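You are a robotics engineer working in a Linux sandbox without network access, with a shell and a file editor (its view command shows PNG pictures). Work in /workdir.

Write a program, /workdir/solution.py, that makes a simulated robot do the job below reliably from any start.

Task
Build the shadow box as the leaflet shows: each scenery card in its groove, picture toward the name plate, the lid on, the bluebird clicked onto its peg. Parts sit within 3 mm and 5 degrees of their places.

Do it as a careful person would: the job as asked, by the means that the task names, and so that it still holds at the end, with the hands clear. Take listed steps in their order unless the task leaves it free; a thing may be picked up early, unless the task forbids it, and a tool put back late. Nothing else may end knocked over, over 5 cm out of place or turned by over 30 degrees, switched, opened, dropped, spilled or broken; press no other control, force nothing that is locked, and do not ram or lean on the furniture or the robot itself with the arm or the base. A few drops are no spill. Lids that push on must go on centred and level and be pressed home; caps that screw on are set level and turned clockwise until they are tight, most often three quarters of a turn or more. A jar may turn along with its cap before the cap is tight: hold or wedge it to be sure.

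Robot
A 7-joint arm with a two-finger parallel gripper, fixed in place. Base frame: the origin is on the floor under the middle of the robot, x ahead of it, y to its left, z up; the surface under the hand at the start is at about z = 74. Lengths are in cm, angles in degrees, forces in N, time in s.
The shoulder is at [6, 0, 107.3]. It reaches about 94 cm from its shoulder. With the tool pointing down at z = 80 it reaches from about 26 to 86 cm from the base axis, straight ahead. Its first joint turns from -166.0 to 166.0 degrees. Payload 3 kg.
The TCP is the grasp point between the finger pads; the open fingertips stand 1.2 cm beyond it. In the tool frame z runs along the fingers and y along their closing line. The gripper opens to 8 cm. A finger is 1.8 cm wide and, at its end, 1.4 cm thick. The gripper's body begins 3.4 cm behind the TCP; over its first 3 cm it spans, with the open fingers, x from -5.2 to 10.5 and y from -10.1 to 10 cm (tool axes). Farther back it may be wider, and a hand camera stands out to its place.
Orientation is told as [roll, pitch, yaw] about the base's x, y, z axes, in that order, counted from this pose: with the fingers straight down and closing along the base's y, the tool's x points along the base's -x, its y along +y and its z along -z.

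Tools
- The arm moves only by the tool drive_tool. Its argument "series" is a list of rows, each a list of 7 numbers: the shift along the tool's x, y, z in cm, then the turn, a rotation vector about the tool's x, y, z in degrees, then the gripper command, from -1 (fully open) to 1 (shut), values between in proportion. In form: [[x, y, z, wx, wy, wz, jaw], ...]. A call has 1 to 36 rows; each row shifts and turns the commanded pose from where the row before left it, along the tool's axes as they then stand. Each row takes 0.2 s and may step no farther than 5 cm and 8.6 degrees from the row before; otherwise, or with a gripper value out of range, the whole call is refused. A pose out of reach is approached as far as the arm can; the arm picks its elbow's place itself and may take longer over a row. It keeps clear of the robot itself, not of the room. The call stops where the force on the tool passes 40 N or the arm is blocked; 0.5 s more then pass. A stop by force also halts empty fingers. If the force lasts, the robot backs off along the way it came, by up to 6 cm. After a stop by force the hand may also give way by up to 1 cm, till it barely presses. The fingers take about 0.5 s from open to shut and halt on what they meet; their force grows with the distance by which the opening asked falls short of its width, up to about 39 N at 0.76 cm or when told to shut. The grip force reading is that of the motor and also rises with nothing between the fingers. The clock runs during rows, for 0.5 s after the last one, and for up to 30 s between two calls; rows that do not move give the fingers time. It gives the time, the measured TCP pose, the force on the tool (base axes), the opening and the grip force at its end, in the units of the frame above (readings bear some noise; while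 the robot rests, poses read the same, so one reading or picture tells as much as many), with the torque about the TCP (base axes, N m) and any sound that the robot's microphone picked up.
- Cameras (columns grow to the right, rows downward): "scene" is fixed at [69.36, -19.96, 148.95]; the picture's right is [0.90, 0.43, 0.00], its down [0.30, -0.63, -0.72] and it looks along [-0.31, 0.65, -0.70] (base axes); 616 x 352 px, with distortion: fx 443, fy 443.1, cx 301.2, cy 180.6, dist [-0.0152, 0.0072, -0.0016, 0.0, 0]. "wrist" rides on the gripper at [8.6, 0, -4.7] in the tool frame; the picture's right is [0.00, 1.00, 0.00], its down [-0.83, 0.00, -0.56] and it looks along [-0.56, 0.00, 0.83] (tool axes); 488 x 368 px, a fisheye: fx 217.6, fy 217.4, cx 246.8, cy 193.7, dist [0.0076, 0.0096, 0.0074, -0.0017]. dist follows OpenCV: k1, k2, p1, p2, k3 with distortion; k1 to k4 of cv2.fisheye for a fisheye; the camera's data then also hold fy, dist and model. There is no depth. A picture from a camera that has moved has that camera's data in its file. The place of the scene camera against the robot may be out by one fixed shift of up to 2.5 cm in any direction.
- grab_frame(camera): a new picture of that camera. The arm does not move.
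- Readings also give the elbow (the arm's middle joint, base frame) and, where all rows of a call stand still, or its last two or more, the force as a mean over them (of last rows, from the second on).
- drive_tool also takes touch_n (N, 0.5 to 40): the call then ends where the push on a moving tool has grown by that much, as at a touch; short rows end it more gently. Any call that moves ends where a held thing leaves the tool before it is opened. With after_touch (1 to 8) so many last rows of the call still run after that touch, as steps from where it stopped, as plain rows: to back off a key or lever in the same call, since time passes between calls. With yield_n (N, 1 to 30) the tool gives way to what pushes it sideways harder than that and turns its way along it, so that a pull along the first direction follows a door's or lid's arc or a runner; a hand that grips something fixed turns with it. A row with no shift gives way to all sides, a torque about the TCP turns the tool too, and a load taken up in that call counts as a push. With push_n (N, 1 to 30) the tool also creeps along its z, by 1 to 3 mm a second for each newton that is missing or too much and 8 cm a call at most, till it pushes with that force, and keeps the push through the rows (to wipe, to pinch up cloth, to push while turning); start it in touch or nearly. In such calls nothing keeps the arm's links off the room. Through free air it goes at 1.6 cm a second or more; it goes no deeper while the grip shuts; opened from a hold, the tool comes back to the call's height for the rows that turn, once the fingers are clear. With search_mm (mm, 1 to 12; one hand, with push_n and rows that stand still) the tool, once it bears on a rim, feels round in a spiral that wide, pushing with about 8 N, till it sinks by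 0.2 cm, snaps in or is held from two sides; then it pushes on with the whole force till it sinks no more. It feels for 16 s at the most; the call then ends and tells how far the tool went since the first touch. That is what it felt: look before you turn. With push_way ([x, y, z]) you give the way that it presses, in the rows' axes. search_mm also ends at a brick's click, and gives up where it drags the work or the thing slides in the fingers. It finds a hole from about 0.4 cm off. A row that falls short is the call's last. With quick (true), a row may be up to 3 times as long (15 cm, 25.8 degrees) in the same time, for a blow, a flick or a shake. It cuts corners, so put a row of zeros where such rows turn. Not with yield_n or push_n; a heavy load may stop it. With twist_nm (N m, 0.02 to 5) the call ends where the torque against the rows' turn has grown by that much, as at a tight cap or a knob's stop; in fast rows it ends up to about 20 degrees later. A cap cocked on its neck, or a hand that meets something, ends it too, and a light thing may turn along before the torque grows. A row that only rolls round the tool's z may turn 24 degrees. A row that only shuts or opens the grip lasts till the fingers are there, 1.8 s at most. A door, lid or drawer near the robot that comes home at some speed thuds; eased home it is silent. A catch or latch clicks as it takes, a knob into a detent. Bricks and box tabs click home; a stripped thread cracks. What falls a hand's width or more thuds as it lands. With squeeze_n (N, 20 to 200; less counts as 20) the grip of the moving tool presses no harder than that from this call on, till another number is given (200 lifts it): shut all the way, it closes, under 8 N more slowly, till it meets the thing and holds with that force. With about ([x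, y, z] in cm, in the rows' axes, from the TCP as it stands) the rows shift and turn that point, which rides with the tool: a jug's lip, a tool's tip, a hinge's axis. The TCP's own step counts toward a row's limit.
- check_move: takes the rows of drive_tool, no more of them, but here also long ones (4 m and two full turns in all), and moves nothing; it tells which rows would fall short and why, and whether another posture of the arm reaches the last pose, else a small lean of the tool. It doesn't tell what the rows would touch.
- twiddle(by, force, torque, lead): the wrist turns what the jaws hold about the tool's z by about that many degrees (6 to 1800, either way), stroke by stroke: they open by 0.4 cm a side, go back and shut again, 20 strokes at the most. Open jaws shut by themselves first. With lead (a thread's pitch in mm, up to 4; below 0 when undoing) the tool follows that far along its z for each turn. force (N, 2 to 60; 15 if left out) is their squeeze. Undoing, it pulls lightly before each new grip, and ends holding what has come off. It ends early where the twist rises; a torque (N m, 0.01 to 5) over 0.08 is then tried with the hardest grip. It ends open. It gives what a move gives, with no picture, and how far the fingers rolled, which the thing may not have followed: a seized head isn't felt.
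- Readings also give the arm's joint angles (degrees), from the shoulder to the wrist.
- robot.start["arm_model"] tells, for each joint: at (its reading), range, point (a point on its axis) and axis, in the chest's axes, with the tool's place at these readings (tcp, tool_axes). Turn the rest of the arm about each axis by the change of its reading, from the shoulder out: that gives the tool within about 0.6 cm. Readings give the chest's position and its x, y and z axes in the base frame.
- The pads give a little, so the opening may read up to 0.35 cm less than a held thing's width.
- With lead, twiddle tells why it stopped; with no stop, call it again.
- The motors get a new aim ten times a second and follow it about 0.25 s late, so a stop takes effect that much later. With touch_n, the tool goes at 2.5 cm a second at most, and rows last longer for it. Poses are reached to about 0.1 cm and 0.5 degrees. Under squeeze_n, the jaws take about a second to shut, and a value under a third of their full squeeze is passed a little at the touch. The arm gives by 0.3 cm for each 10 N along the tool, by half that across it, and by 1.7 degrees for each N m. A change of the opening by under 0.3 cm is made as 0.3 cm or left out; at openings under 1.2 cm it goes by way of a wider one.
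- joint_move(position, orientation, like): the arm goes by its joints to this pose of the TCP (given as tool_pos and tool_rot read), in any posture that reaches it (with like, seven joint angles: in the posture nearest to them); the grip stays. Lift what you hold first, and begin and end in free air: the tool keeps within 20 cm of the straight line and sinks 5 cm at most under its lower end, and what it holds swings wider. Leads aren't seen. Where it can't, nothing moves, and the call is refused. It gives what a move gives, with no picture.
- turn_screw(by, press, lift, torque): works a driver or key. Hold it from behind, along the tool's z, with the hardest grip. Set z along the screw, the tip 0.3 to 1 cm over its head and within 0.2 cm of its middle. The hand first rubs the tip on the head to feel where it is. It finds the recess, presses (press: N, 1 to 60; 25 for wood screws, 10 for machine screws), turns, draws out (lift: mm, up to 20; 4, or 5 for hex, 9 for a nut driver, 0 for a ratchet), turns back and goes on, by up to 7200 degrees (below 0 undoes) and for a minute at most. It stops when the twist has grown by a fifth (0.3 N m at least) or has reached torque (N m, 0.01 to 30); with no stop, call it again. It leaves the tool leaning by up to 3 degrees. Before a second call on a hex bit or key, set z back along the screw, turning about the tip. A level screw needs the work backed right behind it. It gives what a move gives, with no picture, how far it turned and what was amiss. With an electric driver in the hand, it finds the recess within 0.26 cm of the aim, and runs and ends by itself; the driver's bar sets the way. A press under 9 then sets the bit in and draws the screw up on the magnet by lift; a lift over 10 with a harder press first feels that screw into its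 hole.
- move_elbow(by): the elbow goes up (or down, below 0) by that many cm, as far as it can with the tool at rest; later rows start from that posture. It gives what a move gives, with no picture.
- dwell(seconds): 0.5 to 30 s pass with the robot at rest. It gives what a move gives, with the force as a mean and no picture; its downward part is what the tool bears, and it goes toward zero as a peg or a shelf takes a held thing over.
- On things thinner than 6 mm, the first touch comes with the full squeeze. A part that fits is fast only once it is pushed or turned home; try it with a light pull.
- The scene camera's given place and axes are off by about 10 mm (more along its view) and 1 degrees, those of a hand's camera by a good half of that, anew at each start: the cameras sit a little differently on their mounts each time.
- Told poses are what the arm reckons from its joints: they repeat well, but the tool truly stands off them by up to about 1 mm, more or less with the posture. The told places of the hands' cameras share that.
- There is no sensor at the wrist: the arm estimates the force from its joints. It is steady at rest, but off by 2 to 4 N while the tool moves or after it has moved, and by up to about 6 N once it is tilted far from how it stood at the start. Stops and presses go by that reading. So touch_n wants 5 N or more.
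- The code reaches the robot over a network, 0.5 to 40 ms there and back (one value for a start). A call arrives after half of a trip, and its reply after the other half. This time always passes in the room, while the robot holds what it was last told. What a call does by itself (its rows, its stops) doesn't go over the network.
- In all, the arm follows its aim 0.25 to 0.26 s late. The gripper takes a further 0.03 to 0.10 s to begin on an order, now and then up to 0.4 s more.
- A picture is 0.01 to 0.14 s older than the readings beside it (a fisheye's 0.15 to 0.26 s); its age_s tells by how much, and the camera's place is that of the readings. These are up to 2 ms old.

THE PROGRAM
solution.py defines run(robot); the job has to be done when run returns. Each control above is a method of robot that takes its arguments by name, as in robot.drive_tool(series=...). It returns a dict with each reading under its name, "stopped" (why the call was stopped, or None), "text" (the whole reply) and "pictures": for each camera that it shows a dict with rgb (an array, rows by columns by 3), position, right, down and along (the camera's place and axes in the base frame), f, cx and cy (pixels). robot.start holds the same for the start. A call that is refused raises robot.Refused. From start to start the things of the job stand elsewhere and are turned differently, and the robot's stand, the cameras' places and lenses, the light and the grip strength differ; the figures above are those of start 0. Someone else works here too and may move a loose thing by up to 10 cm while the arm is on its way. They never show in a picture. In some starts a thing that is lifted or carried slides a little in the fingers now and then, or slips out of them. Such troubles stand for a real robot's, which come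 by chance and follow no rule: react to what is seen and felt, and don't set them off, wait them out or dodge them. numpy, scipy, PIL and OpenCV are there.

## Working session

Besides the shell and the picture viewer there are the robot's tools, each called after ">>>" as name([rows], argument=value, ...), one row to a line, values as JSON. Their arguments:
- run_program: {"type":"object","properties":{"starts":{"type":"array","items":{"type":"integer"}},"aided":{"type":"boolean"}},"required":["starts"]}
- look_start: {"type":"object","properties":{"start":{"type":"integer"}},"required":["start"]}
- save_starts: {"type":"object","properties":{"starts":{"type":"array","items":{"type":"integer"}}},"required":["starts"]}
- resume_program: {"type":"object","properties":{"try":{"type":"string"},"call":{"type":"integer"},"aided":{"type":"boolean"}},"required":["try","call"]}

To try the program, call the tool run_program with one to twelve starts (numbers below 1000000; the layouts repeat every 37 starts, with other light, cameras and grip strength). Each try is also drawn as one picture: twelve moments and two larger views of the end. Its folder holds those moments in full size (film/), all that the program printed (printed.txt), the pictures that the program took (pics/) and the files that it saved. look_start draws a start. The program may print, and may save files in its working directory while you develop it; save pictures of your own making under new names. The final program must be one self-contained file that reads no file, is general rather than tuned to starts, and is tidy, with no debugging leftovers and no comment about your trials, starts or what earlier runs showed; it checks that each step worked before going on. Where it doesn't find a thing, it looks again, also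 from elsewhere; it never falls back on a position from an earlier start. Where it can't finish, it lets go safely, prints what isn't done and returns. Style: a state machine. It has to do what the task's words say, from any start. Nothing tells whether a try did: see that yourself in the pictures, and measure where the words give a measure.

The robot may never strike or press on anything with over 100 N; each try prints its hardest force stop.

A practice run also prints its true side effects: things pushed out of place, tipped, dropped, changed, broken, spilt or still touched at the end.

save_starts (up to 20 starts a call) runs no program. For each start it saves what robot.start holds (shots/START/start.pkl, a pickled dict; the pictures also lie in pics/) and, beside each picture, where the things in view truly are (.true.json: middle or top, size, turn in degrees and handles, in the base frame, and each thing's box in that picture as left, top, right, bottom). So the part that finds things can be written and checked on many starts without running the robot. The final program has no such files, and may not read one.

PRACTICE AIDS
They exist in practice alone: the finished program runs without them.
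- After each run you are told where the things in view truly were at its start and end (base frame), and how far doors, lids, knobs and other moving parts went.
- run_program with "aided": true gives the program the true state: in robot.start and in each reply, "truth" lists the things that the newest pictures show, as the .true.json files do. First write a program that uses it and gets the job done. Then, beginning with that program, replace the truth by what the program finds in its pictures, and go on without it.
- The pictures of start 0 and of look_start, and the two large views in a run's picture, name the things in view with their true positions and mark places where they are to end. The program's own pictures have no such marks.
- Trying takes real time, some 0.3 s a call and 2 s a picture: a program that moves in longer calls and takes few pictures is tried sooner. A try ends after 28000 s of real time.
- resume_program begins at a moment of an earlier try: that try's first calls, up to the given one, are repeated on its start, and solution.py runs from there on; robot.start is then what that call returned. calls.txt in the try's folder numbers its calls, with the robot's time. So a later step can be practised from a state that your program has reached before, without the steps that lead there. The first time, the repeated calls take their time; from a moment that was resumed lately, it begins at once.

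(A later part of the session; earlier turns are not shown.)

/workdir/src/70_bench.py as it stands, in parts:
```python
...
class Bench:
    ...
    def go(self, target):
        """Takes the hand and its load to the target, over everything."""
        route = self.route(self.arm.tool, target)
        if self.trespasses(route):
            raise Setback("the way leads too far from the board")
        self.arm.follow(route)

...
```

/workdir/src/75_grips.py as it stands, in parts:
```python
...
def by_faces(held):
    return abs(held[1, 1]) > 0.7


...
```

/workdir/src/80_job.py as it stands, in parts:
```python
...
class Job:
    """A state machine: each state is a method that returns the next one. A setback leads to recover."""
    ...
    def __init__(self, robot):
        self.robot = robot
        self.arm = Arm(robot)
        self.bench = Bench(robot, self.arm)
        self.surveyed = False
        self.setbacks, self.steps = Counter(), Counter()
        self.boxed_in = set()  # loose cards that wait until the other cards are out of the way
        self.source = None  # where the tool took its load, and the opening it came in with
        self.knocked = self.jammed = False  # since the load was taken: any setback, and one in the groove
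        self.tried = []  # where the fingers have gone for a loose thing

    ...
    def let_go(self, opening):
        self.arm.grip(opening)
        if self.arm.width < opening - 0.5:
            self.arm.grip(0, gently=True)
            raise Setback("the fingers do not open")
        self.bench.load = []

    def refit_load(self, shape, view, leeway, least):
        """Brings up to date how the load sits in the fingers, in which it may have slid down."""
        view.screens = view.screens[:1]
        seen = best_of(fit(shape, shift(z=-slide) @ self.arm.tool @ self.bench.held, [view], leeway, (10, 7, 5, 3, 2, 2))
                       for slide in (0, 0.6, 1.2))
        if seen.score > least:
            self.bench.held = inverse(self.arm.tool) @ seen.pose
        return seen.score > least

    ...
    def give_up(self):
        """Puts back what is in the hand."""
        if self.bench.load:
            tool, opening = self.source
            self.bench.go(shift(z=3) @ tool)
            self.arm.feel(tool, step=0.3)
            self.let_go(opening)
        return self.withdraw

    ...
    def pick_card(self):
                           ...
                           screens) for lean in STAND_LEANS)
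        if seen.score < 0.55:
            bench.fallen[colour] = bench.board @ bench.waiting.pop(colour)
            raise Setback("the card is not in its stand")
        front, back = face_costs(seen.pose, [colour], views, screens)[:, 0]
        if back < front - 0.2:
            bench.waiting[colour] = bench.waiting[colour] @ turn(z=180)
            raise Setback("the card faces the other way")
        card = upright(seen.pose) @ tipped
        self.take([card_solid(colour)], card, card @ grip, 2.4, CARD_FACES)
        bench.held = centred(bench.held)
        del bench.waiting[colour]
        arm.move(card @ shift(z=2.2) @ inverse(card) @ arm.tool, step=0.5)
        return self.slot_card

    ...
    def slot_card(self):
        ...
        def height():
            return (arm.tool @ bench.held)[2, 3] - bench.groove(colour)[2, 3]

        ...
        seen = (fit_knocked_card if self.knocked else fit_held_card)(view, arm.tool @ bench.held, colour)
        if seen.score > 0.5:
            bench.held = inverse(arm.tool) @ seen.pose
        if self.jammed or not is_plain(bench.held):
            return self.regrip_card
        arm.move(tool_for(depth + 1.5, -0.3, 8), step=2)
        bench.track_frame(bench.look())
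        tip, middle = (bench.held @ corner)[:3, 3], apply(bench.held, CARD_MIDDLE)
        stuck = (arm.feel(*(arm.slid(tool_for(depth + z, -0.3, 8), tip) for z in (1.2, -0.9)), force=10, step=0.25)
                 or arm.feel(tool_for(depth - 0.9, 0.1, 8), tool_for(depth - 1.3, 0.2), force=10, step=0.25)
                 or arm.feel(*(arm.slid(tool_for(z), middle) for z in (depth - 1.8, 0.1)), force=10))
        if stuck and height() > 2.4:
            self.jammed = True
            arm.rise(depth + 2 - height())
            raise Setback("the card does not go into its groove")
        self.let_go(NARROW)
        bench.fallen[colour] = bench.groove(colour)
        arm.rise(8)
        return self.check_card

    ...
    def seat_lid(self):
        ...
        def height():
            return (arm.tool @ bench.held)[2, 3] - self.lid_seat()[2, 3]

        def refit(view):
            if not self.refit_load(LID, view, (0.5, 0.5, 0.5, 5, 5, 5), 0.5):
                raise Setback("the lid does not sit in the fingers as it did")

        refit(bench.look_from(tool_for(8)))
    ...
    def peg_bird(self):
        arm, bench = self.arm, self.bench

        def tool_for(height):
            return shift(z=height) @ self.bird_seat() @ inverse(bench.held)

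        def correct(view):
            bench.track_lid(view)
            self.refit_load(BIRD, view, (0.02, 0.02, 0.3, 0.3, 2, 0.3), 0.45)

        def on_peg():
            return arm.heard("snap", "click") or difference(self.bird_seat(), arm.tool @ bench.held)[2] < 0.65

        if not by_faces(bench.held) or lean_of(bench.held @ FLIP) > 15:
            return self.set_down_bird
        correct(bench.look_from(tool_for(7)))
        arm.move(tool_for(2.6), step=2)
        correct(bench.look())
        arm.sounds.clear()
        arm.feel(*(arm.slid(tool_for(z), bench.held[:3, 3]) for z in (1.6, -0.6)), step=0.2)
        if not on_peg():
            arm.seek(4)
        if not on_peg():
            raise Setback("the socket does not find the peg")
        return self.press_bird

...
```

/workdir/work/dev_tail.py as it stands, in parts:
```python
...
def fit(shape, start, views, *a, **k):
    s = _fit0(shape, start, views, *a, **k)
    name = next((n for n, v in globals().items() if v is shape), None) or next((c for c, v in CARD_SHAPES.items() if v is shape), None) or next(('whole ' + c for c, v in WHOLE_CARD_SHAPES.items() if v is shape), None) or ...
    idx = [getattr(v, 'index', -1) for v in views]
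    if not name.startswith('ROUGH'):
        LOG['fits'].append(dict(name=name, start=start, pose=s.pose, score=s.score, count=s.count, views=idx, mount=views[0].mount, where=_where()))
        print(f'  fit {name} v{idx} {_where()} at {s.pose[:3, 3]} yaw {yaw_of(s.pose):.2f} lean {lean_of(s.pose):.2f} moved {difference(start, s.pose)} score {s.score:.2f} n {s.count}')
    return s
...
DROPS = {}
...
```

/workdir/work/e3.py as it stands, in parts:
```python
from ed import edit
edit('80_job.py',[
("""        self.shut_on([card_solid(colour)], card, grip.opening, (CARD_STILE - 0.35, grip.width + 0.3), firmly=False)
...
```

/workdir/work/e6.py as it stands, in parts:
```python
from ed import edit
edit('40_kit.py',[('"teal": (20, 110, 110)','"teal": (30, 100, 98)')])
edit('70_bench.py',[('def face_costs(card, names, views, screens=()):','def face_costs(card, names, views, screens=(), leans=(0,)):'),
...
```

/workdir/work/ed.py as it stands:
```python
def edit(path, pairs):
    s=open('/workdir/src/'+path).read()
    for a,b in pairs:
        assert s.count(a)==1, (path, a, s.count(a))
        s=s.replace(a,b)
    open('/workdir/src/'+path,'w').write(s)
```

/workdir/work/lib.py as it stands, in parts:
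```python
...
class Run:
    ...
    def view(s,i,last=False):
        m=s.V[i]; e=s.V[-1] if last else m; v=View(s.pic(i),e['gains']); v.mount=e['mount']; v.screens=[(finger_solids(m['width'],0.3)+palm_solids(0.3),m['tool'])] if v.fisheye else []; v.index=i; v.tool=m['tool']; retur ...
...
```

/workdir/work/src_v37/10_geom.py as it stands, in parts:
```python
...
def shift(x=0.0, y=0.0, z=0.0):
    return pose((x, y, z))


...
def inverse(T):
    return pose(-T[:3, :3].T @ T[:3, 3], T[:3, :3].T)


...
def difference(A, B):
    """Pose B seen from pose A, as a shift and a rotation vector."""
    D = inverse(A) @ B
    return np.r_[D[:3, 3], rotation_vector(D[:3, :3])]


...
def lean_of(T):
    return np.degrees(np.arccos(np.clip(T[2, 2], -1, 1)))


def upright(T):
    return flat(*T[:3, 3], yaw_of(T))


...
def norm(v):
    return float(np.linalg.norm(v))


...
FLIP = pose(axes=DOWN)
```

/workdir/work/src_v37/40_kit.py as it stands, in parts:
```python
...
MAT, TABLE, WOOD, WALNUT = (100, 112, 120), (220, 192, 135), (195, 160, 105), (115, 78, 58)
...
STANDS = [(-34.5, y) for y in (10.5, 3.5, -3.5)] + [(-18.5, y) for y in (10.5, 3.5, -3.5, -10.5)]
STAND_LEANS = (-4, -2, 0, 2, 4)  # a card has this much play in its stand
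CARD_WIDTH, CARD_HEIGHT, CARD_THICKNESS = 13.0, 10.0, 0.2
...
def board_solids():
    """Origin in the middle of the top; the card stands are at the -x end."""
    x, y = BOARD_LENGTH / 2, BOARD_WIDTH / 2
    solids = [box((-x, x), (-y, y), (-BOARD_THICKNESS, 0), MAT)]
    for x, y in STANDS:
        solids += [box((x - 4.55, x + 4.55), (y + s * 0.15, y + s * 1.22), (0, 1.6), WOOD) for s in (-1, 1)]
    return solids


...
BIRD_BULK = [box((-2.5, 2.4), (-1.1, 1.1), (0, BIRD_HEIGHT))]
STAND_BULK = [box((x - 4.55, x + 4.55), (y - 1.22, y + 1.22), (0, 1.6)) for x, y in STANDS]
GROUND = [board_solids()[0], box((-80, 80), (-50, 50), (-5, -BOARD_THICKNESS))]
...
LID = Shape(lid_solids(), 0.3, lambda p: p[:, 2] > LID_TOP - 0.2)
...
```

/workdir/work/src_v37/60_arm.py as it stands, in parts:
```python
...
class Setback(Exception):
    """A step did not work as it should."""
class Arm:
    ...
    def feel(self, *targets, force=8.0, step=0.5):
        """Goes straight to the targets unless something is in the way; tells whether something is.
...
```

View /workdir/work/a.png

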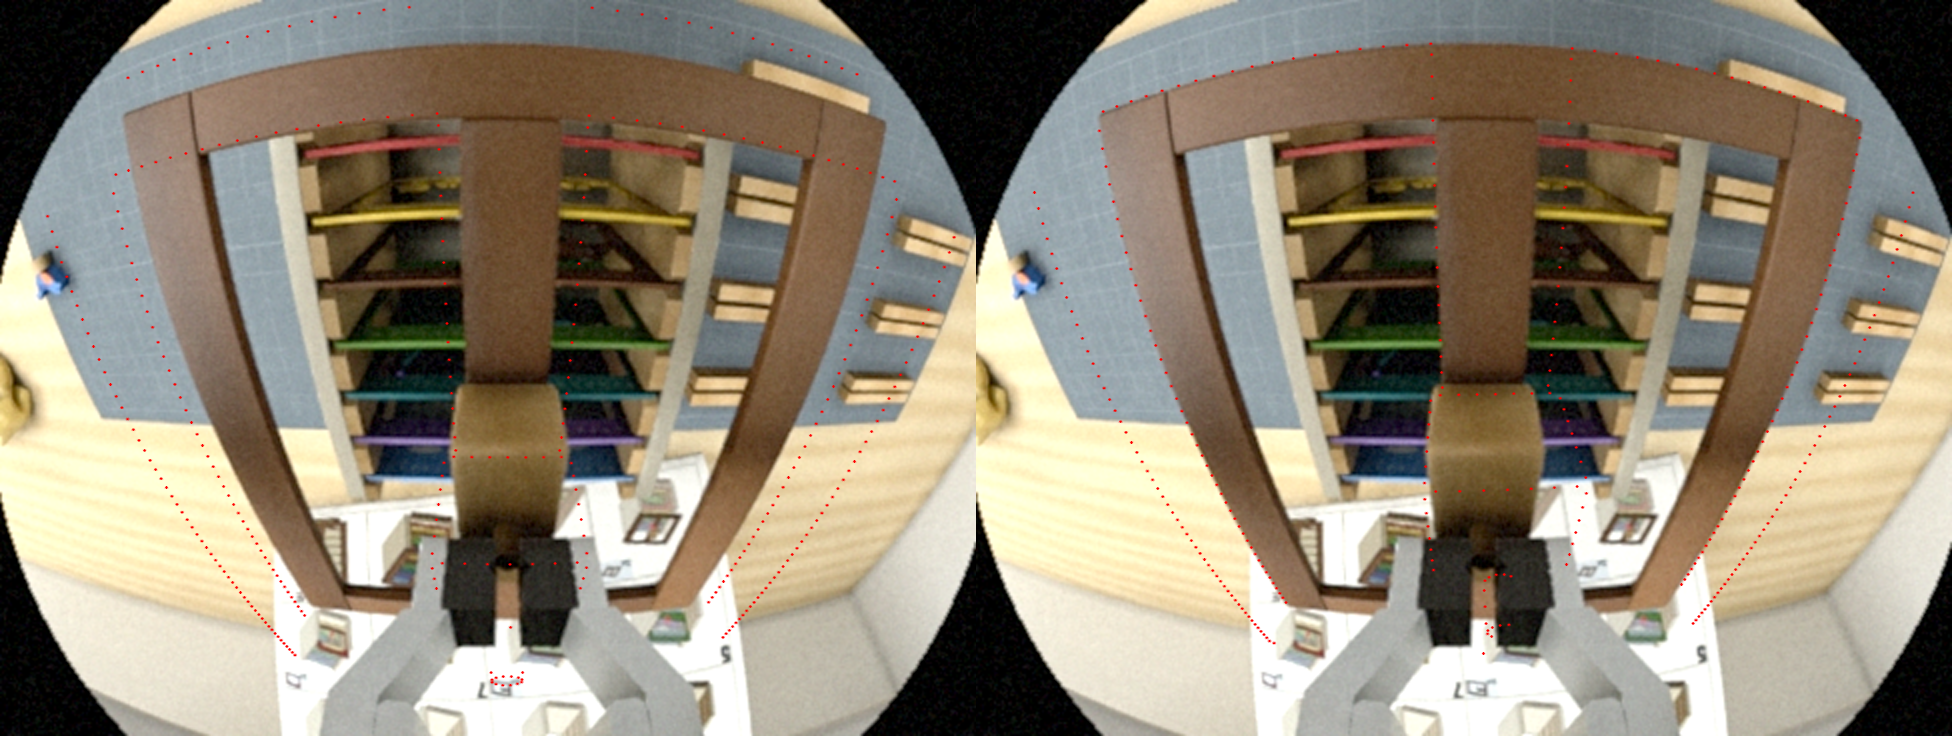

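```bash
cd /workdir/work; cat > e4.py <<'E'
from ed import edit
edit('80_job.py',[
("for slide in (0, 0.6, 1.2))","for slide in (0, 0.6, 1.2, 1.8, 2.4))"),
("""    def refit_load(self""","""    def put_back(self):
        \"\"\"Sets the load down where it was taken.\"\"\"
        tool, opening = self.source
        self.bench.go(shift(z=4) @ tool)
        self.arm.feel(tool, step=0.3)
        self.let_go(opening)

    def refit_load(self"""),
("""        \"\"\"Puts back what is in the hand.\"\"\"
        if self.bench.load:
            tool, opening = self.source
            self.bench.go(shift(z=3) @ tool)
            self.arm.feel(tool, step=0.3)
            self.let_go(opening)
""","""        if self.bench.load:
            self.put_back()
"""),
("""                raise Setback("the lid does not sit in the fingers as it did")
""","""                bench.held = bench.held @ shift(z=-2)
                self.put_back()
                raise Setback("the lid does not sit in the fingers as it did")
"""),
("""        stuck = (arm.feel(""","""        end = max(CARD_HEIGHT - 0.6 - inverse(bench.held)[2, 3], 0.1)  # the fingers are wider further up
        stuck = (arm.feel("""),
("for z in (depth - 1.8, 0.1)), force=10))","for z in (depth - 1.8, end)), force=10))"),
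("if stuck and height() > 2.4:","if stuck and height() > end + 2.3:"),
("""        card = upright(seen.pose) @ tipped
""","""        card = upright(seen.pose @ shift(z=STAND_HEIGHT / 2)) @ shift(z=-STAND_HEIGHT / 2) @ tipped
"""),
])
edit('40_kit.py',[("STAND_LEANS = ","STAND_HEIGHT = 1.6\nSTAND_LEANS = "),("(y + s * 0.15, y + s * 1.22), (0, 1.6), WOOD)","(y + s * 0.15, y + s * 1.22), (0, STAND_HEIGHT), WOOD)"),("(y - 1.22, y + 1.22), (0, 1.6))","(y - 1.22, y + 1.22), (0, STAND_HEIGHT))")])
E
python3 e4.py; cat > t75.py <<'E'
from lib import *
r=Run('044_start1007')
for i in (57,61):
  v=r.view(i); T0=v.tool@r.V[i]['held']
  for sl in (1.2,1.8,2.4):
    s=fit(LID,shift(z=-sl)@T0,[v],(0.5,0.5,0.5,5,5,5),(10,7,5,3,2,2)); print(sl,round(s.score,2),s.count,difference(T0,s.pose))
E
python3 t75.py; grep -n "^==" ../runs/044_start1007/trace.txt | sed -n 31,34p;  grep -B14 "HELD \[-0.58" ../runs/044_start1005/trace.txt | cut -c1-170 | grep -v "fit brown"
```

```text
1.2 0.38 358 [ 0.14 -0.32 -0.71 -3.94  0.33 -0.04]
1.8 0.81 381 [ 0.03 -0.04 -2.48 -0.03  0.11 -0.05]
2.4 0.8 381 [ 0.03 -0.04 -2.48 -0.03  0.11 -0.05]
1.2 0.36 359 [ 0.13 -0.3  -0.69 -5.    0.37  0.08]
1.8 0.81 383 [ 0.03 -0.03 -2.51 -0.03  0.1   0.02]
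2.4 0.81 383 [ 0.03 -0.03 -2.51 -0.03  0.1   0.02]
384:== [30] pick_lid lid @232
395:== [31] seat_lid lid @242
402:== [32] recover lid @244
415:== [33] seat_lid lid @252
#116 187s take<pick_card 6r  p[53.89, 16.26, 87.1] r[-0.2, 0.0, 88.9] F[0.4, 0.9, 0.3] w2.38 q7 -75.9  
#117 189s feel<take<pick_card 7r {'touch_n': 8.0} p[53.95, 16.25, 84.1] r[-0.2, 0.0, 88.9] F[-0.2, -0.3, 1.1] w2.38 q7 -78.0  
#118 191s grip<take<pick_card 7r {'squeeze_n': 20} p[53.95, 16.26, 84.11] r[-0.2, 0.0, 88.9] F[0.0, -0.3, 1.0] w0.66 q7 -77.9  
#119 193s grip<shut_on<take 7r {'squeeze_n': 20} p[53.93, 16.26, 84.11] r[-0.1, 0.0, 88.8] F[0.1, -0.5, 0.8] w0.21 q7 -77.8  
#120 194s grip<shut_on<take 5r {'squeeze_n': 200} p[53.92, 16.26, 84.11] r[-0.1, 0.0, 88.8] F[0.1, -0.5, 0.8] w0.21 q7 -77.8  
#121 196s pick_card 7r  p[53.9, 16.27, 86.33] r[-0.1, 0.0, 88.8] F[0.5, 0.7, 0.4] w0.21 q7 -76.1  
== [14] slot_card brown @121
#122 199s slot_card 12r  p[56.84, -0.06, 98.78] r[0.0, 0.1, 103.1] F[-0.1, 0.4, -1.8] w0.21 q7 -102.8  
  fit FRAME v[33] fit_frame<track_frame<slot_card at [60.13 -3.37 74.83] yaw -76.72 lean 0.01 moved [ 0.   -0.   -0.   -0.01 -0.01 -0.  ] score 0.75 n 1259
  fit held v[33] fit_line<fit_held_card<fit_held_card at [56.86 -0.09 89.47] yaw -76.74 lean 0.29 moved [-0.    0.01  0.   -0.28 -0.    0.14] score 0.49 n 243
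  fit held v[33] fit_line<fit_held_card<fit_held_card at [56.7   0.47 90.23] yaw -76.84 lean 0.14 moved [-0.   -0.03  0.    0.18 -0.   -0.1 ] score 0.78 n 244
   HELD [-0.58 -0.02  0.75 -0.1   0.02  0.04] 0.78
```

```bash
cd /workdir/work; cat > t76.py <<'E'
import glob,re
import numpy as np
out=[];lid=[];bird=[]
for d in sorted(glob.glob('/workdir/runs/03[127]_*/trace.txt')+glob.glob('/workdir/runs/04[14]_*/trace.txt')):
    L=open(d).read().split('\n'); st=[l.split()[2] for l in L if l.startswith('==')]; k=-1; n=0
    for l in L:
        if l.startswith('=='): k+=1; n=0
        if 'HELD' in l and st[k-1]=='pick_card':
            v=[float(x) for x in re.findall(r'-?\d+\.\d*',l)]
            if np.hypot(v[0],v[2])>0.35 or abs(v[4])>1.5: out.append((d.split('/')[3],v[0],v[2],v[4],v[6]))
        if 'refit_load' in l and st[k-1] in('pick_lid','pick_bird'):
            n+=1
            if n==1:
                v=[float(x) for x in re.findall(r'-?\d+\.\d*',l.split('moved')[1])]
                if v[6]<0.6 or np.linalg.norm(v[:3])>0.3: (lid if 'LID' in l else bird).append((d.split('/')[3],*v))
for x in out+['lid']+lid+['bird']+bird: print(x)
E
python3 t76.py; grep -c "seek<peg_bird" ../runs/03[127]_*/trace.txt ../runs/04[14]_*/trace.txt | grep -v ":0" | wc -l; grep -l "socket does not" ../runs/*/trace.txt
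```

```text
('032_start12', -0.03, 0.64, -0.01, 0.71)
('032_start13', 0.01, -1.74, -0.03, 0.76)
('032_start2', -0.05, -1.37, -0.02, 0.74)
('032_start4', 0.1, -1.24, -0.02, 0.79)
('032_start5', -0.11, -0.35, -0.01, 0.95)
('032_start5', -0.08, -1.18, -0.02, 0.93)
('032_start5', 0.02, 0.38, 0.01, 0.89)
('037_start22', 0.43, 0.26, 0.0, 0.56)
('037_start24', -0.2, 0.45, 0.01, 0.95)
('037_start24', -0.0, -0.38, -0.01, 0.98)
('037_start28', 0.04, -0.4, -0.01, 0.7)
('037_start31', 0.38, -1.31, -0.02, 0.82)
('041_start1030', 0.17, -0.49, -0.01, 0.81)
('041_start1031', 0.2, 0.42, 0.01, 0.65)
('041_start1031', 0.12, 0.36, 0.0, 0.75)
('041_start1031', 0.08, -0.44, -0.01, 0.81)
('041_start1036', 0.0, -1.07, -0.02, 0.9)
('041_start1036', 0.04, -0.9, -0.02, 0.92)
('044_start1005', -0.58, 0.75, 0.02, 0.78)
('044_start1011', -0.02, -0.64, -0.01, 0.81)
('044_start1011', -0.05, -0.72, 0.01, 0.65)
lid
('031_start1', 0.0, -0.02, -0.01, -0.53, -0.12, 0.49, 0.56)
('041_start1031', 0.01, 0.04, 0.5, 11.87, -1.52, 0.12, 0.36)
('044_start1007', 0.16, 0.04, -0.36, 3.84, 0.64, -0.79, 0.34)
bird
('031_start0', 0.0, -0.0, 0.04, 0.17, 0.78, -0.1, 0.56)
('031_start1', -0.0, -0.03, 0.13, 0.27, 1.56, -0.14, 0.44)
('031_start11', 0.0, 0.0, 0.1, 0.1, 0.44, -0.05, 0.53)
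('031_start17', 0.01, -0.0, -0.0, 0.08, 0.84, -0.06, 0.48)
('031_start23', -0.0, -0.03, -0.01, 0.27, 0.27, -0.12, 0.52)
('031_start29', -0.01, -0.01, -0.0, 0.13, 4.65, -0.08, 0.37)
('031_start30', 0.01, -0.0, 0.02, 0.19, 0.36, -0.07, 0.53)
('031_start6', 0.0, 0.01, -0.0, -0.07, 5.11, 0.02, 0.48)
('032_start10', -0.0, 0.0, 0.05, -0.03, -2.45, -0.01, 0.47)
('032_start12', 0.0, -0.02, 0.04, 0.15, -1.71, 0.11, 0.5)
('032_start13', 0.0, -0.01, -0.0, 0.23, 0.86, -0.08, 0.48)
('032_start16', 0.01, -0.01, -0.03, 0.16, 0.94, -0.13, 0.54)
('032_start4', 0.0, -0.03, 0.05, 0.44, 0.6, -0.24, 0.54)
('032_start8', 0.01, 0.0, -0.02, 0.23, 0.68, -0.1, 0.55)
('037_start18', -0.0, -0.0, 0.04, -0.03, -0.55, -0.02, 0.52)
('037_start19', -0.0, -0.02, -0.06, 0.31, 4.77, -0.14, 0.5)
('037_start21', -0.02, 0.01, -0.02, -0.12, -0.86, -0.09, 0.51)
('037_start24', -0.0, -0.02, -0.0, 0.19, 0.24, -0.12, 0.54)
('037_start25', -0.0, -0.0, -0.04, 0.12, 4.18, -0.06, 0.33)
('037_start26', 0.01, 0.0, 0.07, -0.03, -0.84, 0.01, 0.57)
('037_start27', 0.01, -0.01, 0.04, 0.18, 0.39, -0.11, 0.49)
('037_start28', 0.0, -0.01, 0.06, 0.1, 0.87, -0.08, 0.57)
('041_start1030', 0.0, -0.03, 0.09, 0.37, 0.72, -0.2, 0.52)
('041_start1031', -0.0, -0.01, 0.07, 0.08, 5.03, -0.06, 0.49)
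('041_start1032', 0.0, 0.01, 0.0, -0.02, 0.39, 0.01, 0.53)
('041_start1033', -0.0, -0.01, -0.01, 0.02, 0.2, 0.04, 0.47)
('041_start1034', 0.01, -0.0, 0.05, 0.15, 0.62, -0.09, 0.54)
('041_start1035', -0.0, 0.01, 0.01, -0.04, -1.3, 0.02, 0.41)
('041_start1036', 0.01, -0.0, 0.09, -0.07, -3.53, -0.06, 0.41)
('041_start1037', 0.0, 0.01, -0.01, 0.1, 0.74, -0.07, 0.56)
('041_start1038', -0.01, 0.01, 0.05, -0.08, -0.29, -0.01, 0.56)
('041_start1039', 0.01, -0.02, 0.06, 0.18, 0.44, -0.07, 0.55)
('041_start1041', 0.0, 0.01, 0.07, -0.11, -2.14, -0.1, 0.42)
('044_start1005', 0.0, -0.0, 0.02, 0.07, -0.0, 0.0, 0.53)
('044_start1006', 0.0, 0.01, 0.06, 0.19, 0.46, -0.08, 0.59)
('044_start1007', 0.01, -0.0, 0.02, 0.17, 0.48, -0.09, 0.52)
('044_start1008', 0.0, -0.03, 0.02, 0.41, 3.74, -0.19, 0.33)
('044_start1009', -0.0, 0.01, 0.03, -0.1, -2.09, -0.09, 0.47)
('044_start1010', 0.01, -0.01, 0.04, 0.27, 0.66, -0.16, 0.58)
('044_start1011', -0.0, -0.01, 0.07, 0.19, -3.37, 0.11, 0.48)
('044_start1015', 0.0, -0.01, -0.01, 0.26, 0.35, -0.15, 0.53)
('044_start1016', 0.01, 0.01, 0.02, 0.11, 0.41, -0.03, 0.56)
('044_start1022', -0.0, -0.02, 0.04, 0.2, 0.67, -0.08, 0.57)
12
```

```bash
cd /workdir/work; cat > e5.py <<'E'
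from ed import edit
edit('80_job.py',[
("(0.02, 0.02, 0.3, 0.3, 2, 0.3), 0.45)","(0.02, 0.02, 0.3, 0.3, 0.5, 0.3), 0.45)"),
("        if not by_faces(bench.held) or lean_of(bench.held @ FLIP) > 15:","        if self.jammed or not by_faces(bench.held) or lean_of(bench.held @ FLIP) > 15:"),
("""            raise Setback("the socket does not find the peg")""","""            self.jammed = True
            raise Setback("the socket does not find the peg")"""),
("any setback, and one in the groove","any setback, and one at its seat"),
])
E
python3 e5.py; cat > x_blue.py <<'E'
import os
DROPS['blue'] = [0.12 + 0.7 * os.urandom(1)[0] / 255]
_next0 = Job.next_step
def _next(self):
    return self.withdraw if self.part != 'blue' else _next0(self)
Job.next_step = _next
Job.TRIES = 4
E
cat x_drop.py; ./build.sh /workdir/work/x_blue.py
```

```text
_run1 = run
def run(robot):
    rng = np.random.default_rng(int(abs(sum(robot.start['tool_pos']) * 1000)))
    for c in rng.choice(CARDS[1:], 3, replace=False): DROPS[str(c)] = [float(rng.uniform(0.25, 0.9))]
    print(DROPS); _run1(robot)
2406 solution.py
```

>>> run_program(starts=[0,1,2,3,4,5,7,8,9,16,17,29], aided=true)

```text
start 0: the program ran to its end; ended at 92 s after 52 calls; force stops 0; side effects: none; picture: runs/045_start0/film.png
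truly, at the start (base frame, cm): shadow box frame middle [41.5, 37.8, 80.7], turned -45.0 degrees; blue scenery card middle [24.1, 69.2, 79.9], turned -45.0 degrees; purple scenery card middle [25.5, 48.0, 79.9], turned -45.0 degrees; teal scenery card middle [14.2, 59.3, 79.9], turned -45.0 degrees; green scenery card middle [35.4, 57.9, 79.9], turned -45.0 degrees; brown scenery card middle [20.4, 42.9, 79.9], turned -45.0 degrees; yellow scenery card middle [19.1, 64.3, 79.9], turned -45.0 degrees; red scenery card middle [30.3, 52.8, 79.9], turned -45.0 degrees; shadow box lid middle [61.1, 25.5, 77.1], turned 26.0 degrees; wooden bluebird middle [44.6, 12.5, 75.8], turned 47.0 degrees; shadow box project board middle [41.0, 37.4, 75.2], turned -45.0 degrees; shadow box leaflet middle [68.1, 54.3, 87.3], turned -35.0 degrees
truly, at the end (base frame, cm): shadow box frame middle [41.5, 37.8, 80.7], turned -45.0 degrees; blue scenery card middle [21.4, 67.0, 79.8], turned -45.0 degrees; purple scenery card middle [25.5, 48.0, 79.9], turned -45.0 degrees; teal scenery card middle [14.2, 59.3, 79.9], turned -45.0 degrees; green scenery card middle [35.4, 57.9, 79.9], turned -45.0 degrees; brown scenery card middle [20.4, 42.9, 79.9], turned -45.0 degrees; yellow scenery card middle [19.0, 64.1, 79.9], turned -45.0 degrees; red scenery card middle [30.3, 52.8, 79.9], turned -45.0 degrees; shadow box lid middle [61.1, 25.5, 77.1], turned 26.0 degrees; wooden bluebird middle [44.6, 12.5, 75.8], turned 47.0 degrees; shadow box project board middle [41.0, 37.4, 75.2], turned -45.0 degrees; shadow box leaflet middle [68.1, 54.3, 87.3], turned -35.0 degrees
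Not done: blue, purple, teal, green, brown, yellow, red, lid, bird
SETBACKS [('slot_card', 'blue', 'dropped on purpose')] heard [('slot_card', 'thud')]
cpu 20 s, calls 52, views 18

start 1: the program ran to its end; ended at 93 s after 53 calls; force stops 0; side effects: none; picture: runs/045_start1/film.png
truly, at the start (base frame, cm): shadow box frame middle [43.7, 54.3, 80.7], turned -135.0 degrees; blue scenery card middle [19.9, 80.0, 79.9], turned -44.0 degrees; purple scenery card middle [21.6, 58.8, 79.9], turned -44.0 degrees; teal scenery card middle [10.1, 69.9, 79.9], turned -44.0 degrees; green scenery card middle [31.4, 68.9, 79.9], turned -44.0 degrees; brown scenery card middle [16.7, 53.7, 79.9], turned -44.0 degrees; yellow scenery card middle [15.0, 75.0, 79.9], turned -44.0 degrees; red scenery card middle [26.4, 63.7, 79.9], turned -44.0 degrees; shadow box lid middle [53.8, 35.3, 77.1], turned -44.0 degrees; wooden bluebird middle [55.3, 11.6, 75.9], turned 137.0 degrees
truly, at the end (base frame, cm): shadow box frame middle [43.7, 54.3, 80.7], turned -135.0 degrees; blue scenery card middle [17.3, 77.6, 79.8], turned -44.0 degrees; purple scenery card middle [21.6, 58.8, 79.9], turned -44.0 degrees; teal scenery card middle [10.1, 69.9, 79.9], turned -44.0 degrees; green scenery card middle [31.4, 68.9, 79.9], turned -44.0 degrees; brown scenery card middle [16.7, 53.7, 79.9], turned -44.0 degrees; yellow scenery card middle [14.9, 74.8, 79.9], turned -44.0 degrees; red scenery card middle [26.4, 63.7, 79.9], turned -44.0 degrees; shadow box lid middle [53.8, 35.3, 77.1], turned -44.0 degrees; wooden bluebird middle [55.3, 11.6, 75.9], turned 137.0 degrees; shadow box project board middle [37.4, 48.4, 75.2], turned -44.0 degrees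; shadow box leaflet middle [63.1, 67.9, 87.3], turned -35.0 degrees
Not done: blue, purple, teal, green, brown, yellow, red, lid, bird
SETBACKS [('regrip_card', 'blue', 'dropped on purpose')] heard [('regrip_card', 'thud')]
cpu 20 s, calls 53, views 18

start 2: the program ran to its end; ended at 124 s after 68 calls; force stops 0; side effects: none; picture: runs/045_start2/film.png
truly, at the start (base frame, cm): shadow box frame middle [44.0, 49.5, 80.7], turned 55.0 degrees; blue scenery card middle [23.9, 78.0, 79.9], turned -48.0 degrees; purple scenery card middle [24.3, 56.8, 79.9], turned -48.0 degrees; teal scenery card middle [13.5, 68.7, 79.9], turned -48.0 degrees; green scenery card middle [34.7, 66.2, 79.9], turned -48.0 degrees; brown scenery card middle [18.9, 52.0, 79.9], turned -48.0 degrees; yellow scenery card middle [18.8, 73.4, 79.9], turned -48.0 degrees; red scenery card middle [29.3, 61.3, 79.9], turned -48.0 degrees; shadow box lid middle [54.8, 31.1, 77.1], turned -48.0 degrees; wooden bluebird middle [66.1, 18.1, 75.9], turned -114.0 degrees; shadow box project board middle [39.2, 45.4, 75.2], turned -48.0 degrees
truly, at the end (base frame, cm): shadow box frame middle [44.0, 49.5, 80.7], turned 55.0 degrees; blue scenery card middle [18.2, 70.8, 79.4], turned -48.0 degrees; purple scenery card middle [24.3, 56.8, 79.9], turned -48.0 degrees; teal scenery card middle [13.5, 68.7, 79.9], turned -48.0 degrees; green scenery card middle [34.7, 66.2, 79.9], turned -48.0 degrees; brown scenery card middle [18.9, 52.0, 79.9], turned -48.0 degrees; yellow scenery card middle [18.9, 73.5, 79.9], turned -48.0 degrees; red scenery card middle [29.3, 61.3, 79.9], turned -48.0 degrees; shadow box lid middle [54.8, 31.1, 77.1], turned -48.0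 degrees; wooden bluebird middle [66.1, 18.1, 75.9], turned -114.0 degrees
Not done: blue, purple, teal, green, brown, yellow, red, lid, bird
SETBACKS [('regrip_card', 'blue', 'dropped on purpose')] heard []
cpu 33 s, calls 68, views 24

start 3: the program ran to its end; ended at 98 s after 53 calls; force stops 0; side effects: none; picture: runs/045_start3/film.png
truly, at the start (base frame, cm): shadow box frame middle [46.4, 38.5, 80.7], turned -40.0 degrees; blue scenery card middle [28.4, 78.0, 79.9], turned -45.0 degrees; purple scenery card middle [29.8, 56.8, 79.9], turned -45.0 degrees; teal scenery card middle [18.5, 68.1, 79.9], turned -45.0 degrees; green scenery card middle [39.7, 66.6, 79.9], turned -45.0 degrees; brown scenery card middle [24.7, 51.7, 79.9], turned -45.0 degrees; yellow scenery card middle [23.5, 73.0, 79.9], turned -45.0 degrees; red scenery card middle [34.6, 61.6, 79.9], turned -45.0 degrees; shadow box lid middle [55.9, 19.6, 77.1], turned -134.0 degrees; wooden bluebird middle [72.7, 16.2, 75.9], turned 170.0 degrees; shadow box project board middle [45.3, 46.1, 75.2], turned -45.0 degrees
truly, at the end (base frame, cm): shadow box frame middle [46.4, 38.5, 80.7], turned -40.0 degrees; blue scenery card middle [13.0, 60.1, 75.0], turned -32.0 degrees; purple scenery card middle [29.8, 56.8, 79.9], turned -45.0 degrees; teal scenery card middle [18.5, 68.1, 79.9], turned -45.0 degrees; green scenery card middle [39.7, 66.6, 79.9], turned -45.0 degrees; brown scenery card middle [24.7, 51.7, 79.9], turned -45.0 degrees; yellow scenery card middle [23.5, 73.0, 79.9], turned -45.0 degrees; red scenery card middle [34.6, 61.6, 79.9], turned -45.0 degrees; shadow box lid middle [55.9, 19.6, 77.1], turned -134.0 degrees; wooden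 bluebird middle [72.7, 16.2, 75.9], turned 170.0 degrees; shadow box project board middle [45.3, 46.1, 75.2], turned -45.0 degrees
Not done: blue, purple, teal, green, brown, yellow, red, lid, bird
SETBACKS [('regrip_card', 'blue', 'dropped on purpose')] heard [('regrip_card', 'thud')]
cpu 24 s, calls 53, views 18

start 4: the program ran to its end; ended at 123 s after 75 calls; force stops 0; side effects: none; picture: runs/045_start4/film.png
truly, at the start (base frame, cm): shadow box frame middle [34.4, 48.4, 80.7], turned -44.0 degrees; blue scenery card middle [16.4, 79.4, 79.9], turned -44.0 degrees; purple scenery card middle [18.2, 58.3, 79.9], turned -44.0 degrees; teal scenery card middle [6.7, 69.3, 79.9], turned -44.0 degrees; green scenery card middle [27.9, 68.4, 79.9], turned -44.0 degrees; brown scenery card middle [13.3, 53.1, 79.9], turned -44.0 degrees; yellow scenery card middle [11.5, 74.4, 79.9], turned -44.0 degrees; red scenery card middle [22.9, 63.2, 79.9], turned -44.0 degrees; shadow box lid middle [47.5, 32.6, 77.1], turned 58.0 degrees; wooden bluebird middle [64.0, 17.6, 75.6], turned -4.0 degrees
truly, at the end (base frame, cm): shadow box frame middle [34.5, 48.5, 80.7], turned -44.0 degrees; blue scenery card middle [40.0, 54.3, 81.5], turned -44.0 degrees; purple scenery card middle [18.2, 58.3, 79.9], turned -44.0 degrees; teal scenery card middle [6.7, 69.3, 79.9], turned -44.0 degrees; green scenery card middle [29.0, 67.3, 79.9], turned -44.0 degrees; brown scenery card middle [13.3, 53.1, 79.9], turned -44.0 degrees; yellow scenery card middle [11.5, 74.4, 79.9], turned -44.0 degrees; red scenery card middle [22.9, 63.1, 79.9], turned -44.0 degrees; shadow box lid middle [47.5, 32.6, 77.1], turned 58.0 degrees; wooden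 bluebird middle [64.0, 17.6, 75.6], turned -4.0 degrees; shadow box project board middle [34.0, 48.0, 75.2], turned -44.0 degrees; shadow box leaflet middle [54.8, 71.3, 87.3], turned -55.0 degrees
Not done: purple, teal, green, brown, yellow, red, lid, bird
SETBACKS [('regrip_card', 'blue', 'stopped in row 4: the held thing left the tool; the commanded pose is ')] heard []
cpu 19 s, calls 75, views 23

start 5: the program ran to its end; ended at 93 s after 53 calls; force stops 0; side effects: none; picture: runs/045_start5/film.png
truly, at the start (base frame, cm): shadow box frame middle [42.5, 38.0, 80.7], turned 138.0 degrees; blue scenery card middle [31.4, 77.2, 79.9], turned -47.0 degrees; purple scenery card middle [31.9, 55.9, 79.9], turned -47.0 degrees; teal scenery card middle [21.1, 67.7, 79.9], turned -47.0 degrees; green scenery card middle [42.2, 65.4, 79.9], turned -47.0 degrees; brown scenery card middle [26.7, 51.1, 79.9], turned -47.0 degrees; yellow scenery card middle [26.3, 72.4, 79.9], turned -47.0 degrees; red scenery card middle [36.9, 60.5, 79.9], turned -47.0 degrees; shadow box lid middle [65.4, 31.3, 77.1], turned -45.0 degrees; wooden bluebird middle [70.7, 12.5, 75.9], turned 102.0 degrees; shadow box project board middle [47.0, 44.7, 75.2], turned -47.0 degrees; shadow box leaflet middle [66.7, 69.1, 87.3], turned -43.0 degrees
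truly, at the end (base frame, cm): shadow box frame middle [42.5, 38.0, 80.7], turned 138.0 degrees; blue scenery card middle [28.6, 75.0, 79.8], turned -47.0 degrees; purple scenery card middle [31.9, 55.9, 79.9], turned -47.0 degrees; teal scenery card middle [21.1, 67.7, 79.9], turned -47.0 degrees; green scenery card middle [42.2, 65.4, 79.9], turned -47.0 degrees; brown scenery card middle [26.7, 51.1, 79.9], turned -47.0 degrees; yellow scenery card middle [26.2, 72.3, 79.9], turned -47.0 degrees; red scenery card middle [36.9, 60.5, 79.9], turned -47.0 degrees; shadow box lid middle [65.4, 31.3, 77.1], turned -45.0 degrees; wooden bluebird middle [70.7, 12.5, 75.9], turned 102.0 degrees; shadow box leaflet middle [66.7, 69.1, 87.3], turned -43.0 degrees; shadow box project board middle [47.0, 44.7, 75.2], turned -47.0 degrees
Not done: blue, purple, teal, green, brown, yellow, red, lid, bird
SETBACKS [('regrip_card', 'blue', 'dropped on purpose')] heard [('regrip_card', 'thud')]
cpu 20 s, calls 53, views 18

start 7: the program ran to its end; ended at 94 s after 52 calls; force stops 0; side effects: none; picture: runs/045_start7/film.png
truly, at the start (base frame, cm): shadow box frame middle [43.3, 42.0, 80.7], turned -45.0 degrees; blue scenery card middle [25.8, 73.4, 79.9], turned -45.0 degrees; purple scenery card middle [27.3, 52.1, 79.9], turned -45.0 degrees; teal scenery card middle [15.9, 63.4, 79.9], turned -45.0 degrees; green scenery card middle [37.1, 62.1, 79.9], turned -45.0 degrees; brown scenery card middle [22.2, 47.1, 79.9], turned -45.0 degrees; yellow scenery card middle [20.9, 68.4, 79.9], turned -45.0 degrees; red scenery card middle [32.1, 57.0, 79.9], turned -45.0 degrees; shadow box lid middle [56.0, 26.9, 77.1], turned -44.0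 degrees; wooden bluebird middle [59.6, 10.5, 75.9], turned -138.0 degrees
truly, at the end (base frame, cm): shadow box frame middle [43.3, 42.0, 80.7], turned -45.0 degrees; blue scenery card middle [23.4, 70.8, 79.8], turned -45.0 degrees; purple scenery card middle [27.3, 52.1, 79.9], turned -45.0 degrees; teal scenery card middle [15.9, 63.4, 79.9], turned -45.0 degrees; green scenery card middle [37.1, 62.1, 79.9], turned -45.0 degrees; brown scenery card middle [22.2, 47.1, 79.9], turned -45.0 degrees; yellow scenery card middle [20.7, 68.3, 79.9], turned -45.0 degrees; red scenery card middle [32.1, 57.0, 79.9], turned -45.0 degrees; shadow box lid middle [56.0, 26.9, 77.1], turned -44.0 degrees; wooden bluebird middle [59.6, 10.5, 75.9], turned -138.0 degrees; shadow box project board middle [42.9, 41.6, 75.2], turned -45.0 degrees; shadow box leaflet middle [70.5, 54.8, 87.3], turned -48.0 degrees
Not done: blue, purple, teal, green, brown, yellow, red, lid, bird
SETBACKS [('slot_card', 'blue', 'dropped on purpose')] heard []
cpu 19 s, calls 52, views 18

start 8: the program ran to its end; ended at 97 s after 56 calls; force stops 0; side effects: none; picture: runs/045_start8/film.png
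truly, at the start (base frame, cm): shadow box frame middle [34.2, 50.7, 80.7], turned -47.0 degrees; blue scenery card middle [18.2, 82.8, 79.9], turned -47.0 degrees; purple scenery card middle [18.7, 61.5, 79.9], turned -47.0 degrees; teal scenery card middle [7.9, 73.3, 79.9], turned -47.0 degrees; green scenery card middle [29.0, 71.0, 79.9], turned -47.0 degrees; brown scenery card middle [13.4, 56.7, 79.9], turned -47.0 degrees; yellow scenery card middle [13.0, 78.1, 79.9], turned -47.0 degrees; red scenery card middle [23.7, 66.1, 79.9], turned -47.0 degrees; shadow box lid middle [46.1, 34.1, 77.1], turned -58.0 degrees; wooden bluebird middle [59.5, 21.0, 75.9], turned 143.0 degrees; shadow box project board middle [33.8, 50.3, 75.2], turned -47.0 degrees
truly, at the end (base frame, cm): shadow box frame middle [34.2, 50.7, 80.7], turned -47.0 degrees; blue scenery card middle [15.5, 80.6, 79.8], turned -47.0 degrees; purple scenery card middle [18.7, 61.5, 79.9], turned -47.0 degrees; teal scenery card middle [7.9, 73.3, 79.9], turned -47.0 degrees; green scenery card middle [29.0, 71.0, 79.9], turned -47.0 degrees; brown scenery card middle [13.4, 56.7, 79.9], turned -47.0 degrees; yellow scenery card middle [12.9, 78.0, 79.9], turned -47.0 degrees; red scenery card middle [23.7, 66.1, 79.9], turned -47.0 degrees; shadow box lid middle [46.1, 34.1, 77.1], turned -58.0 degrees; wooden bluebird middle [59.5, 21.0, 75.9], turned 143.0 degrees; shadow box project board middle [33.8, 50.3, 75.2], turned -47.0 degrees
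Not done: blue, purple, teal, green, brown, yellow, red, lid, bird
SETBACKS [('regrip_card', 'blue', 'dropped on purpose')] heard [('regrip_card', 'thud')]
cpu 21 s, calls 56, views 19

start 9: the program ran to its end; ended at 99 s after 56 calls; force stops 0; side effects: none; picture: runs/045_start9/film.png
truly, at the start (base frame, cm): shadow box frame middle [28.1, 52.7, 80.7], turned -45.0 degrees; blue scenery card middle [10.9, 84.2, 79.9], turned -45.0 degrees; purple scenery card middle [12.2, 63.0, 79.9], turned -45.0 degrees; teal scenery card middle [0.9, 74.3, 79.9], turned -45.0 degrees; green scenery card middle [22.1, 72.8, 79.9], turned -45.0 degrees; brown scenery card middle [7.1, 57.9, 79.9], turned -45.0 degrees; yellow scenery card middle [5.9, 79.3, 79.9], turned -45.0 degrees; red scenery card middle [17.0, 67.8, 79.9], turned -45.0 degrees; shadow box lid middle [43.9, 38.8, 77.1], turned -45.0 degrees; wooden bluebird middle [28.2, 28.9, 75.6], turned -73.0 degrees; shadow box project board middle [27.7, 52.3, 75.2], turned -45.0 degrees; shadow box leaflet middle [54.9, 67.7, 87.3], turned -50.0 degrees
truly, at the end (base frame, cm): shadow box frame middle [28.1, 52.7, 80.7], turned -45.0 degrees; blue scenery card middle [8.4, 81.8, 79.8], turned -45.0 degrees; purple scenery card middle [12.2, 63.0, 79.9], turned -45.0 degrees; teal scenery card middle [0.9, 74.4, 79.9], turned -45.0 degrees; green scenery card middle [22.1, 72.8, 79.9], turned -45.0 degrees; brown scenery card middle [7.1, 57.9, 79.9], turned -45.0 degrees; yellow scenery card middle [5.8, 79.2, 79.9], turned -45.0 degrees; red scenery card middle [17.0, 67.8, 79.9], turned -45.0 degrees; shadow box lid middle [43.9, 38.8, 77.1], turned -45.0 degrees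; shadow box project board middle [27.7, 52.3, 75.2], turned -45.0 degrees
Not done: blue, purple, teal, green, brown, yellow, red, lid, bird
SETBACKS [('regrip_card', 'blue', 'dropped on purpose')] heard [('regrip_card', 'thud')]
cpu 21 s, calls 56, views 19

start 16: the program ran to its end; ended at 99 s after 56 calls; force stops 0; side effects: none; picture: runs/045_start16/film.png
truly, at the start (base frame, cm): shadow box frame middle [29.5, 41.9, 80.7], turned -47.0 degrees; blue scenery card middle [15.0, 82.4, 79.9], turned -42.0 degrees; purple scenery card middle [17.3, 61.2, 79.9], turned -42.0 degrees; teal scenery card middle [5.5, 72.0, 79.9], turned -42.0 degrees; green scenery card middle [26.8, 71.6, 79.9], turned -42.0 degrees; brown scenery card middle [12.5, 55.9, 79.9], turned -42.0 degrees; yellow scenery card middle [10.3, 77.2, 79.9], turned -42.0 degrees; red scenery card middle [21.9, 66.2, 79.9], turned -42.0 degrees; shadow box lid middle [52.5, 38.8, 77.1], turned -47.0 degrees; wooden bluebird middle [40.6, 28.0, 75.9], turned 94.0 degrees
truly, at the end (base frame, cm): shadow box frame middle [29.5, 41.9, 80.7], turned -47.0 degrees; blue scenery card middle [41.3, 61.3, 75.0], turned -83.0 degrees; purple scenery card middle [17.3, 61.2, 79.9], turned -42.0 degrees; teal scenery card middle [5.5, 72.0, 79.9], turned -42.0 degrees; green scenery card middle [26.8, 71.6, 79.9], turned -42.0 degrees; brown scenery card middle [12.5, 55.9, 79.9], turned -42.0 degrees; yellow scenery card middle [10.3, 77.2, 79.9], turned -42.0 degrees; red scenery card middle [21.9, 66.2, 79.9], turned -42.0 degrees; shadow box lid middle [52.5, 38.8, 77.1], turned -47.0 degrees; wooden bluebird middle [40.6, 28.0, 75.9], turned 94.0 degrees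; shadow box project board middle [33.4, 51.3, 75.2], turned -42.0 degrees; shadow box leaflet middle [60.3, 67.4, 87.3], turned -45.0 degrees
Not done: blue, purple, teal, green, brown, yellow, red, lid, bird
SETBACKS [('regrip_card', 'blue', 'dropped on purpose')] heard []
cpu 23 s, calls 56, views 19

start 17: the program ran to its end; ended at 120 s after 67 calls; force stops 0; side effects: none; picture: runs/045_start17/film.png
truly, at the start (base frame, cm): shadow box frame middle [31.0, 33.0, 80.7], turned -52.0 degrees; blue scenery card middle [19.6, 70.5, 79.9], turned -44.0 degrees; purple scenery card middle [21.6, 49.3, 79.9], turned -44.0 degrees; teal scenery card middle [10.0, 60.3, 79.9], turned -44.0 degrees; green scenery card middle [31.2, 59.4, 79.9], turned -44.0 degrees; brown scenery card middle [16.6, 44.1, 79.9], turned -44.0 degrees; yellow scenery card middle [14.8, 65.4, 79.9], turned -44.0 degrees; red scenery card middle [26.3, 54.2, 79.9], turned -44.0 degrees; shadow box lid middle [54.9, 16.0, 77.1], turned -67.0 degrees; wooden bluebird middle [35.3, 20.8, 75.8], turned 45.0 degrees
truly, at the end (base frame, cm): shadow box frame middle [31.0, 33.0, 80.7], turned -52.0 degrees; blue scenery card middle [21.5, 62.9, 79.0], turned -44.0 degrees; purple scenery card middle [21.6, 49.3, 79.9], turned -44.0 degrees; teal scenery card middle [10.0, 60.3, 79.9], turned -44.0 degrees; green scenery card middle [31.2, 59.4, 79.9], turned -44.0 degrees; brown scenery card middle [16.6, 44.1, 79.9], turned -44.0 degrees; yellow scenery card middle [14.7, 65.3, 79.9], turned -44.0 degrees; red scenery card middle [26.2, 54.2, 79.9], turned -44.0 degrees; shadow box lid middle [54.9, 16.0, 77.1], turned -67.0 degrees; wooden bluebird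 middle [35.3, 20.8, 75.8], turned 45.0 degrees; shadow box project board middle [37.4, 39.1, 75.2], turned -44.0 degrees
Not done: blue, purple, teal, green, brown, yellow, red, lid, bird
SETBACKS [('slot_card', 'blue', 'dropped on purpose')] heard [('slot_card', 'thud')]
cpu 31 s, calls 67, views 24

start 29: the program ran to its end; ended at 159 s after 88 calls; force stops 0; side effects: none; picture: runs/045_start29/film.png
truly, at the start (base frame, cm): shadow box frame middle [52.6, 44.1, 80.7], turned 143.0 degrees; blue scenery card middle [38.8, 76.7, 79.9], turned -44.0 degrees; purple scenery card middle [40.4, 55.5, 79.9], turned -44.0 degrees; teal scenery card middle [29.0, 66.7, 79.9], turned -44.0 degrees; green scenery card middle [50.2, 65.5, 79.9], turned -44.0 degrees; brown scenery card middle [35.4, 50.4, 79.9], turned -44.0 degrees; yellow scenery card middle [33.9, 71.7, 79.9], turned -44.0 degrees; red scenery card middle [45.2, 60.4, 79.9], turned -44.0 degrees; shadow box lid middle [72.5, 31.8, 77.1], turned -44.0 degrees; wooden bluebird middle [68.1, 11.2, 75.5], turned -41.0 degrees
truly, at the end (base frame, cm): shadow box frame middle [52.6, 44.2, 80.7], turned 143.0 degrees; blue scenery card middle [47.7, 37.7, 81.5], turned 143.0 degrees; purple scenery card middle [40.4, 55.5, 79.9], turned -44.0 degrees; teal scenery card middle [29.0, 66.7, 79.9], turned -44.0 degrees; green scenery card middle [50.2, 65.5, 79.9], turned -44.0 degrees; brown scenery card middle [35.3, 50.3, 79.9], turned -44.0 degrees; yellow scenery card middle [33.9, 71.7, 79.9], turned -44.0 degrees; red scenery card middle [45.1, 60.4, 79.9], turned -44.0 degrees; shadow box lid middle [72.5, 31.8, 77.1], turned -44.0 degrees; wooden bluebird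 middle [68.0, 11.2, 75.5], turned -40.0 degrees; shadow box project board middle [56.1, 45.1, 75.2], turned -44.0 degrees; shadow box leaflet middle [66.0, 75.4, 87.3], turned -46.0 degrees
Not done: purple, teal, green, brown, yellow, red, lid, bird
SETBACKS [('regrip_card', 'blue', 'dropped on purpose')] heard []
cpu 24 s, calls 88, views 25
```

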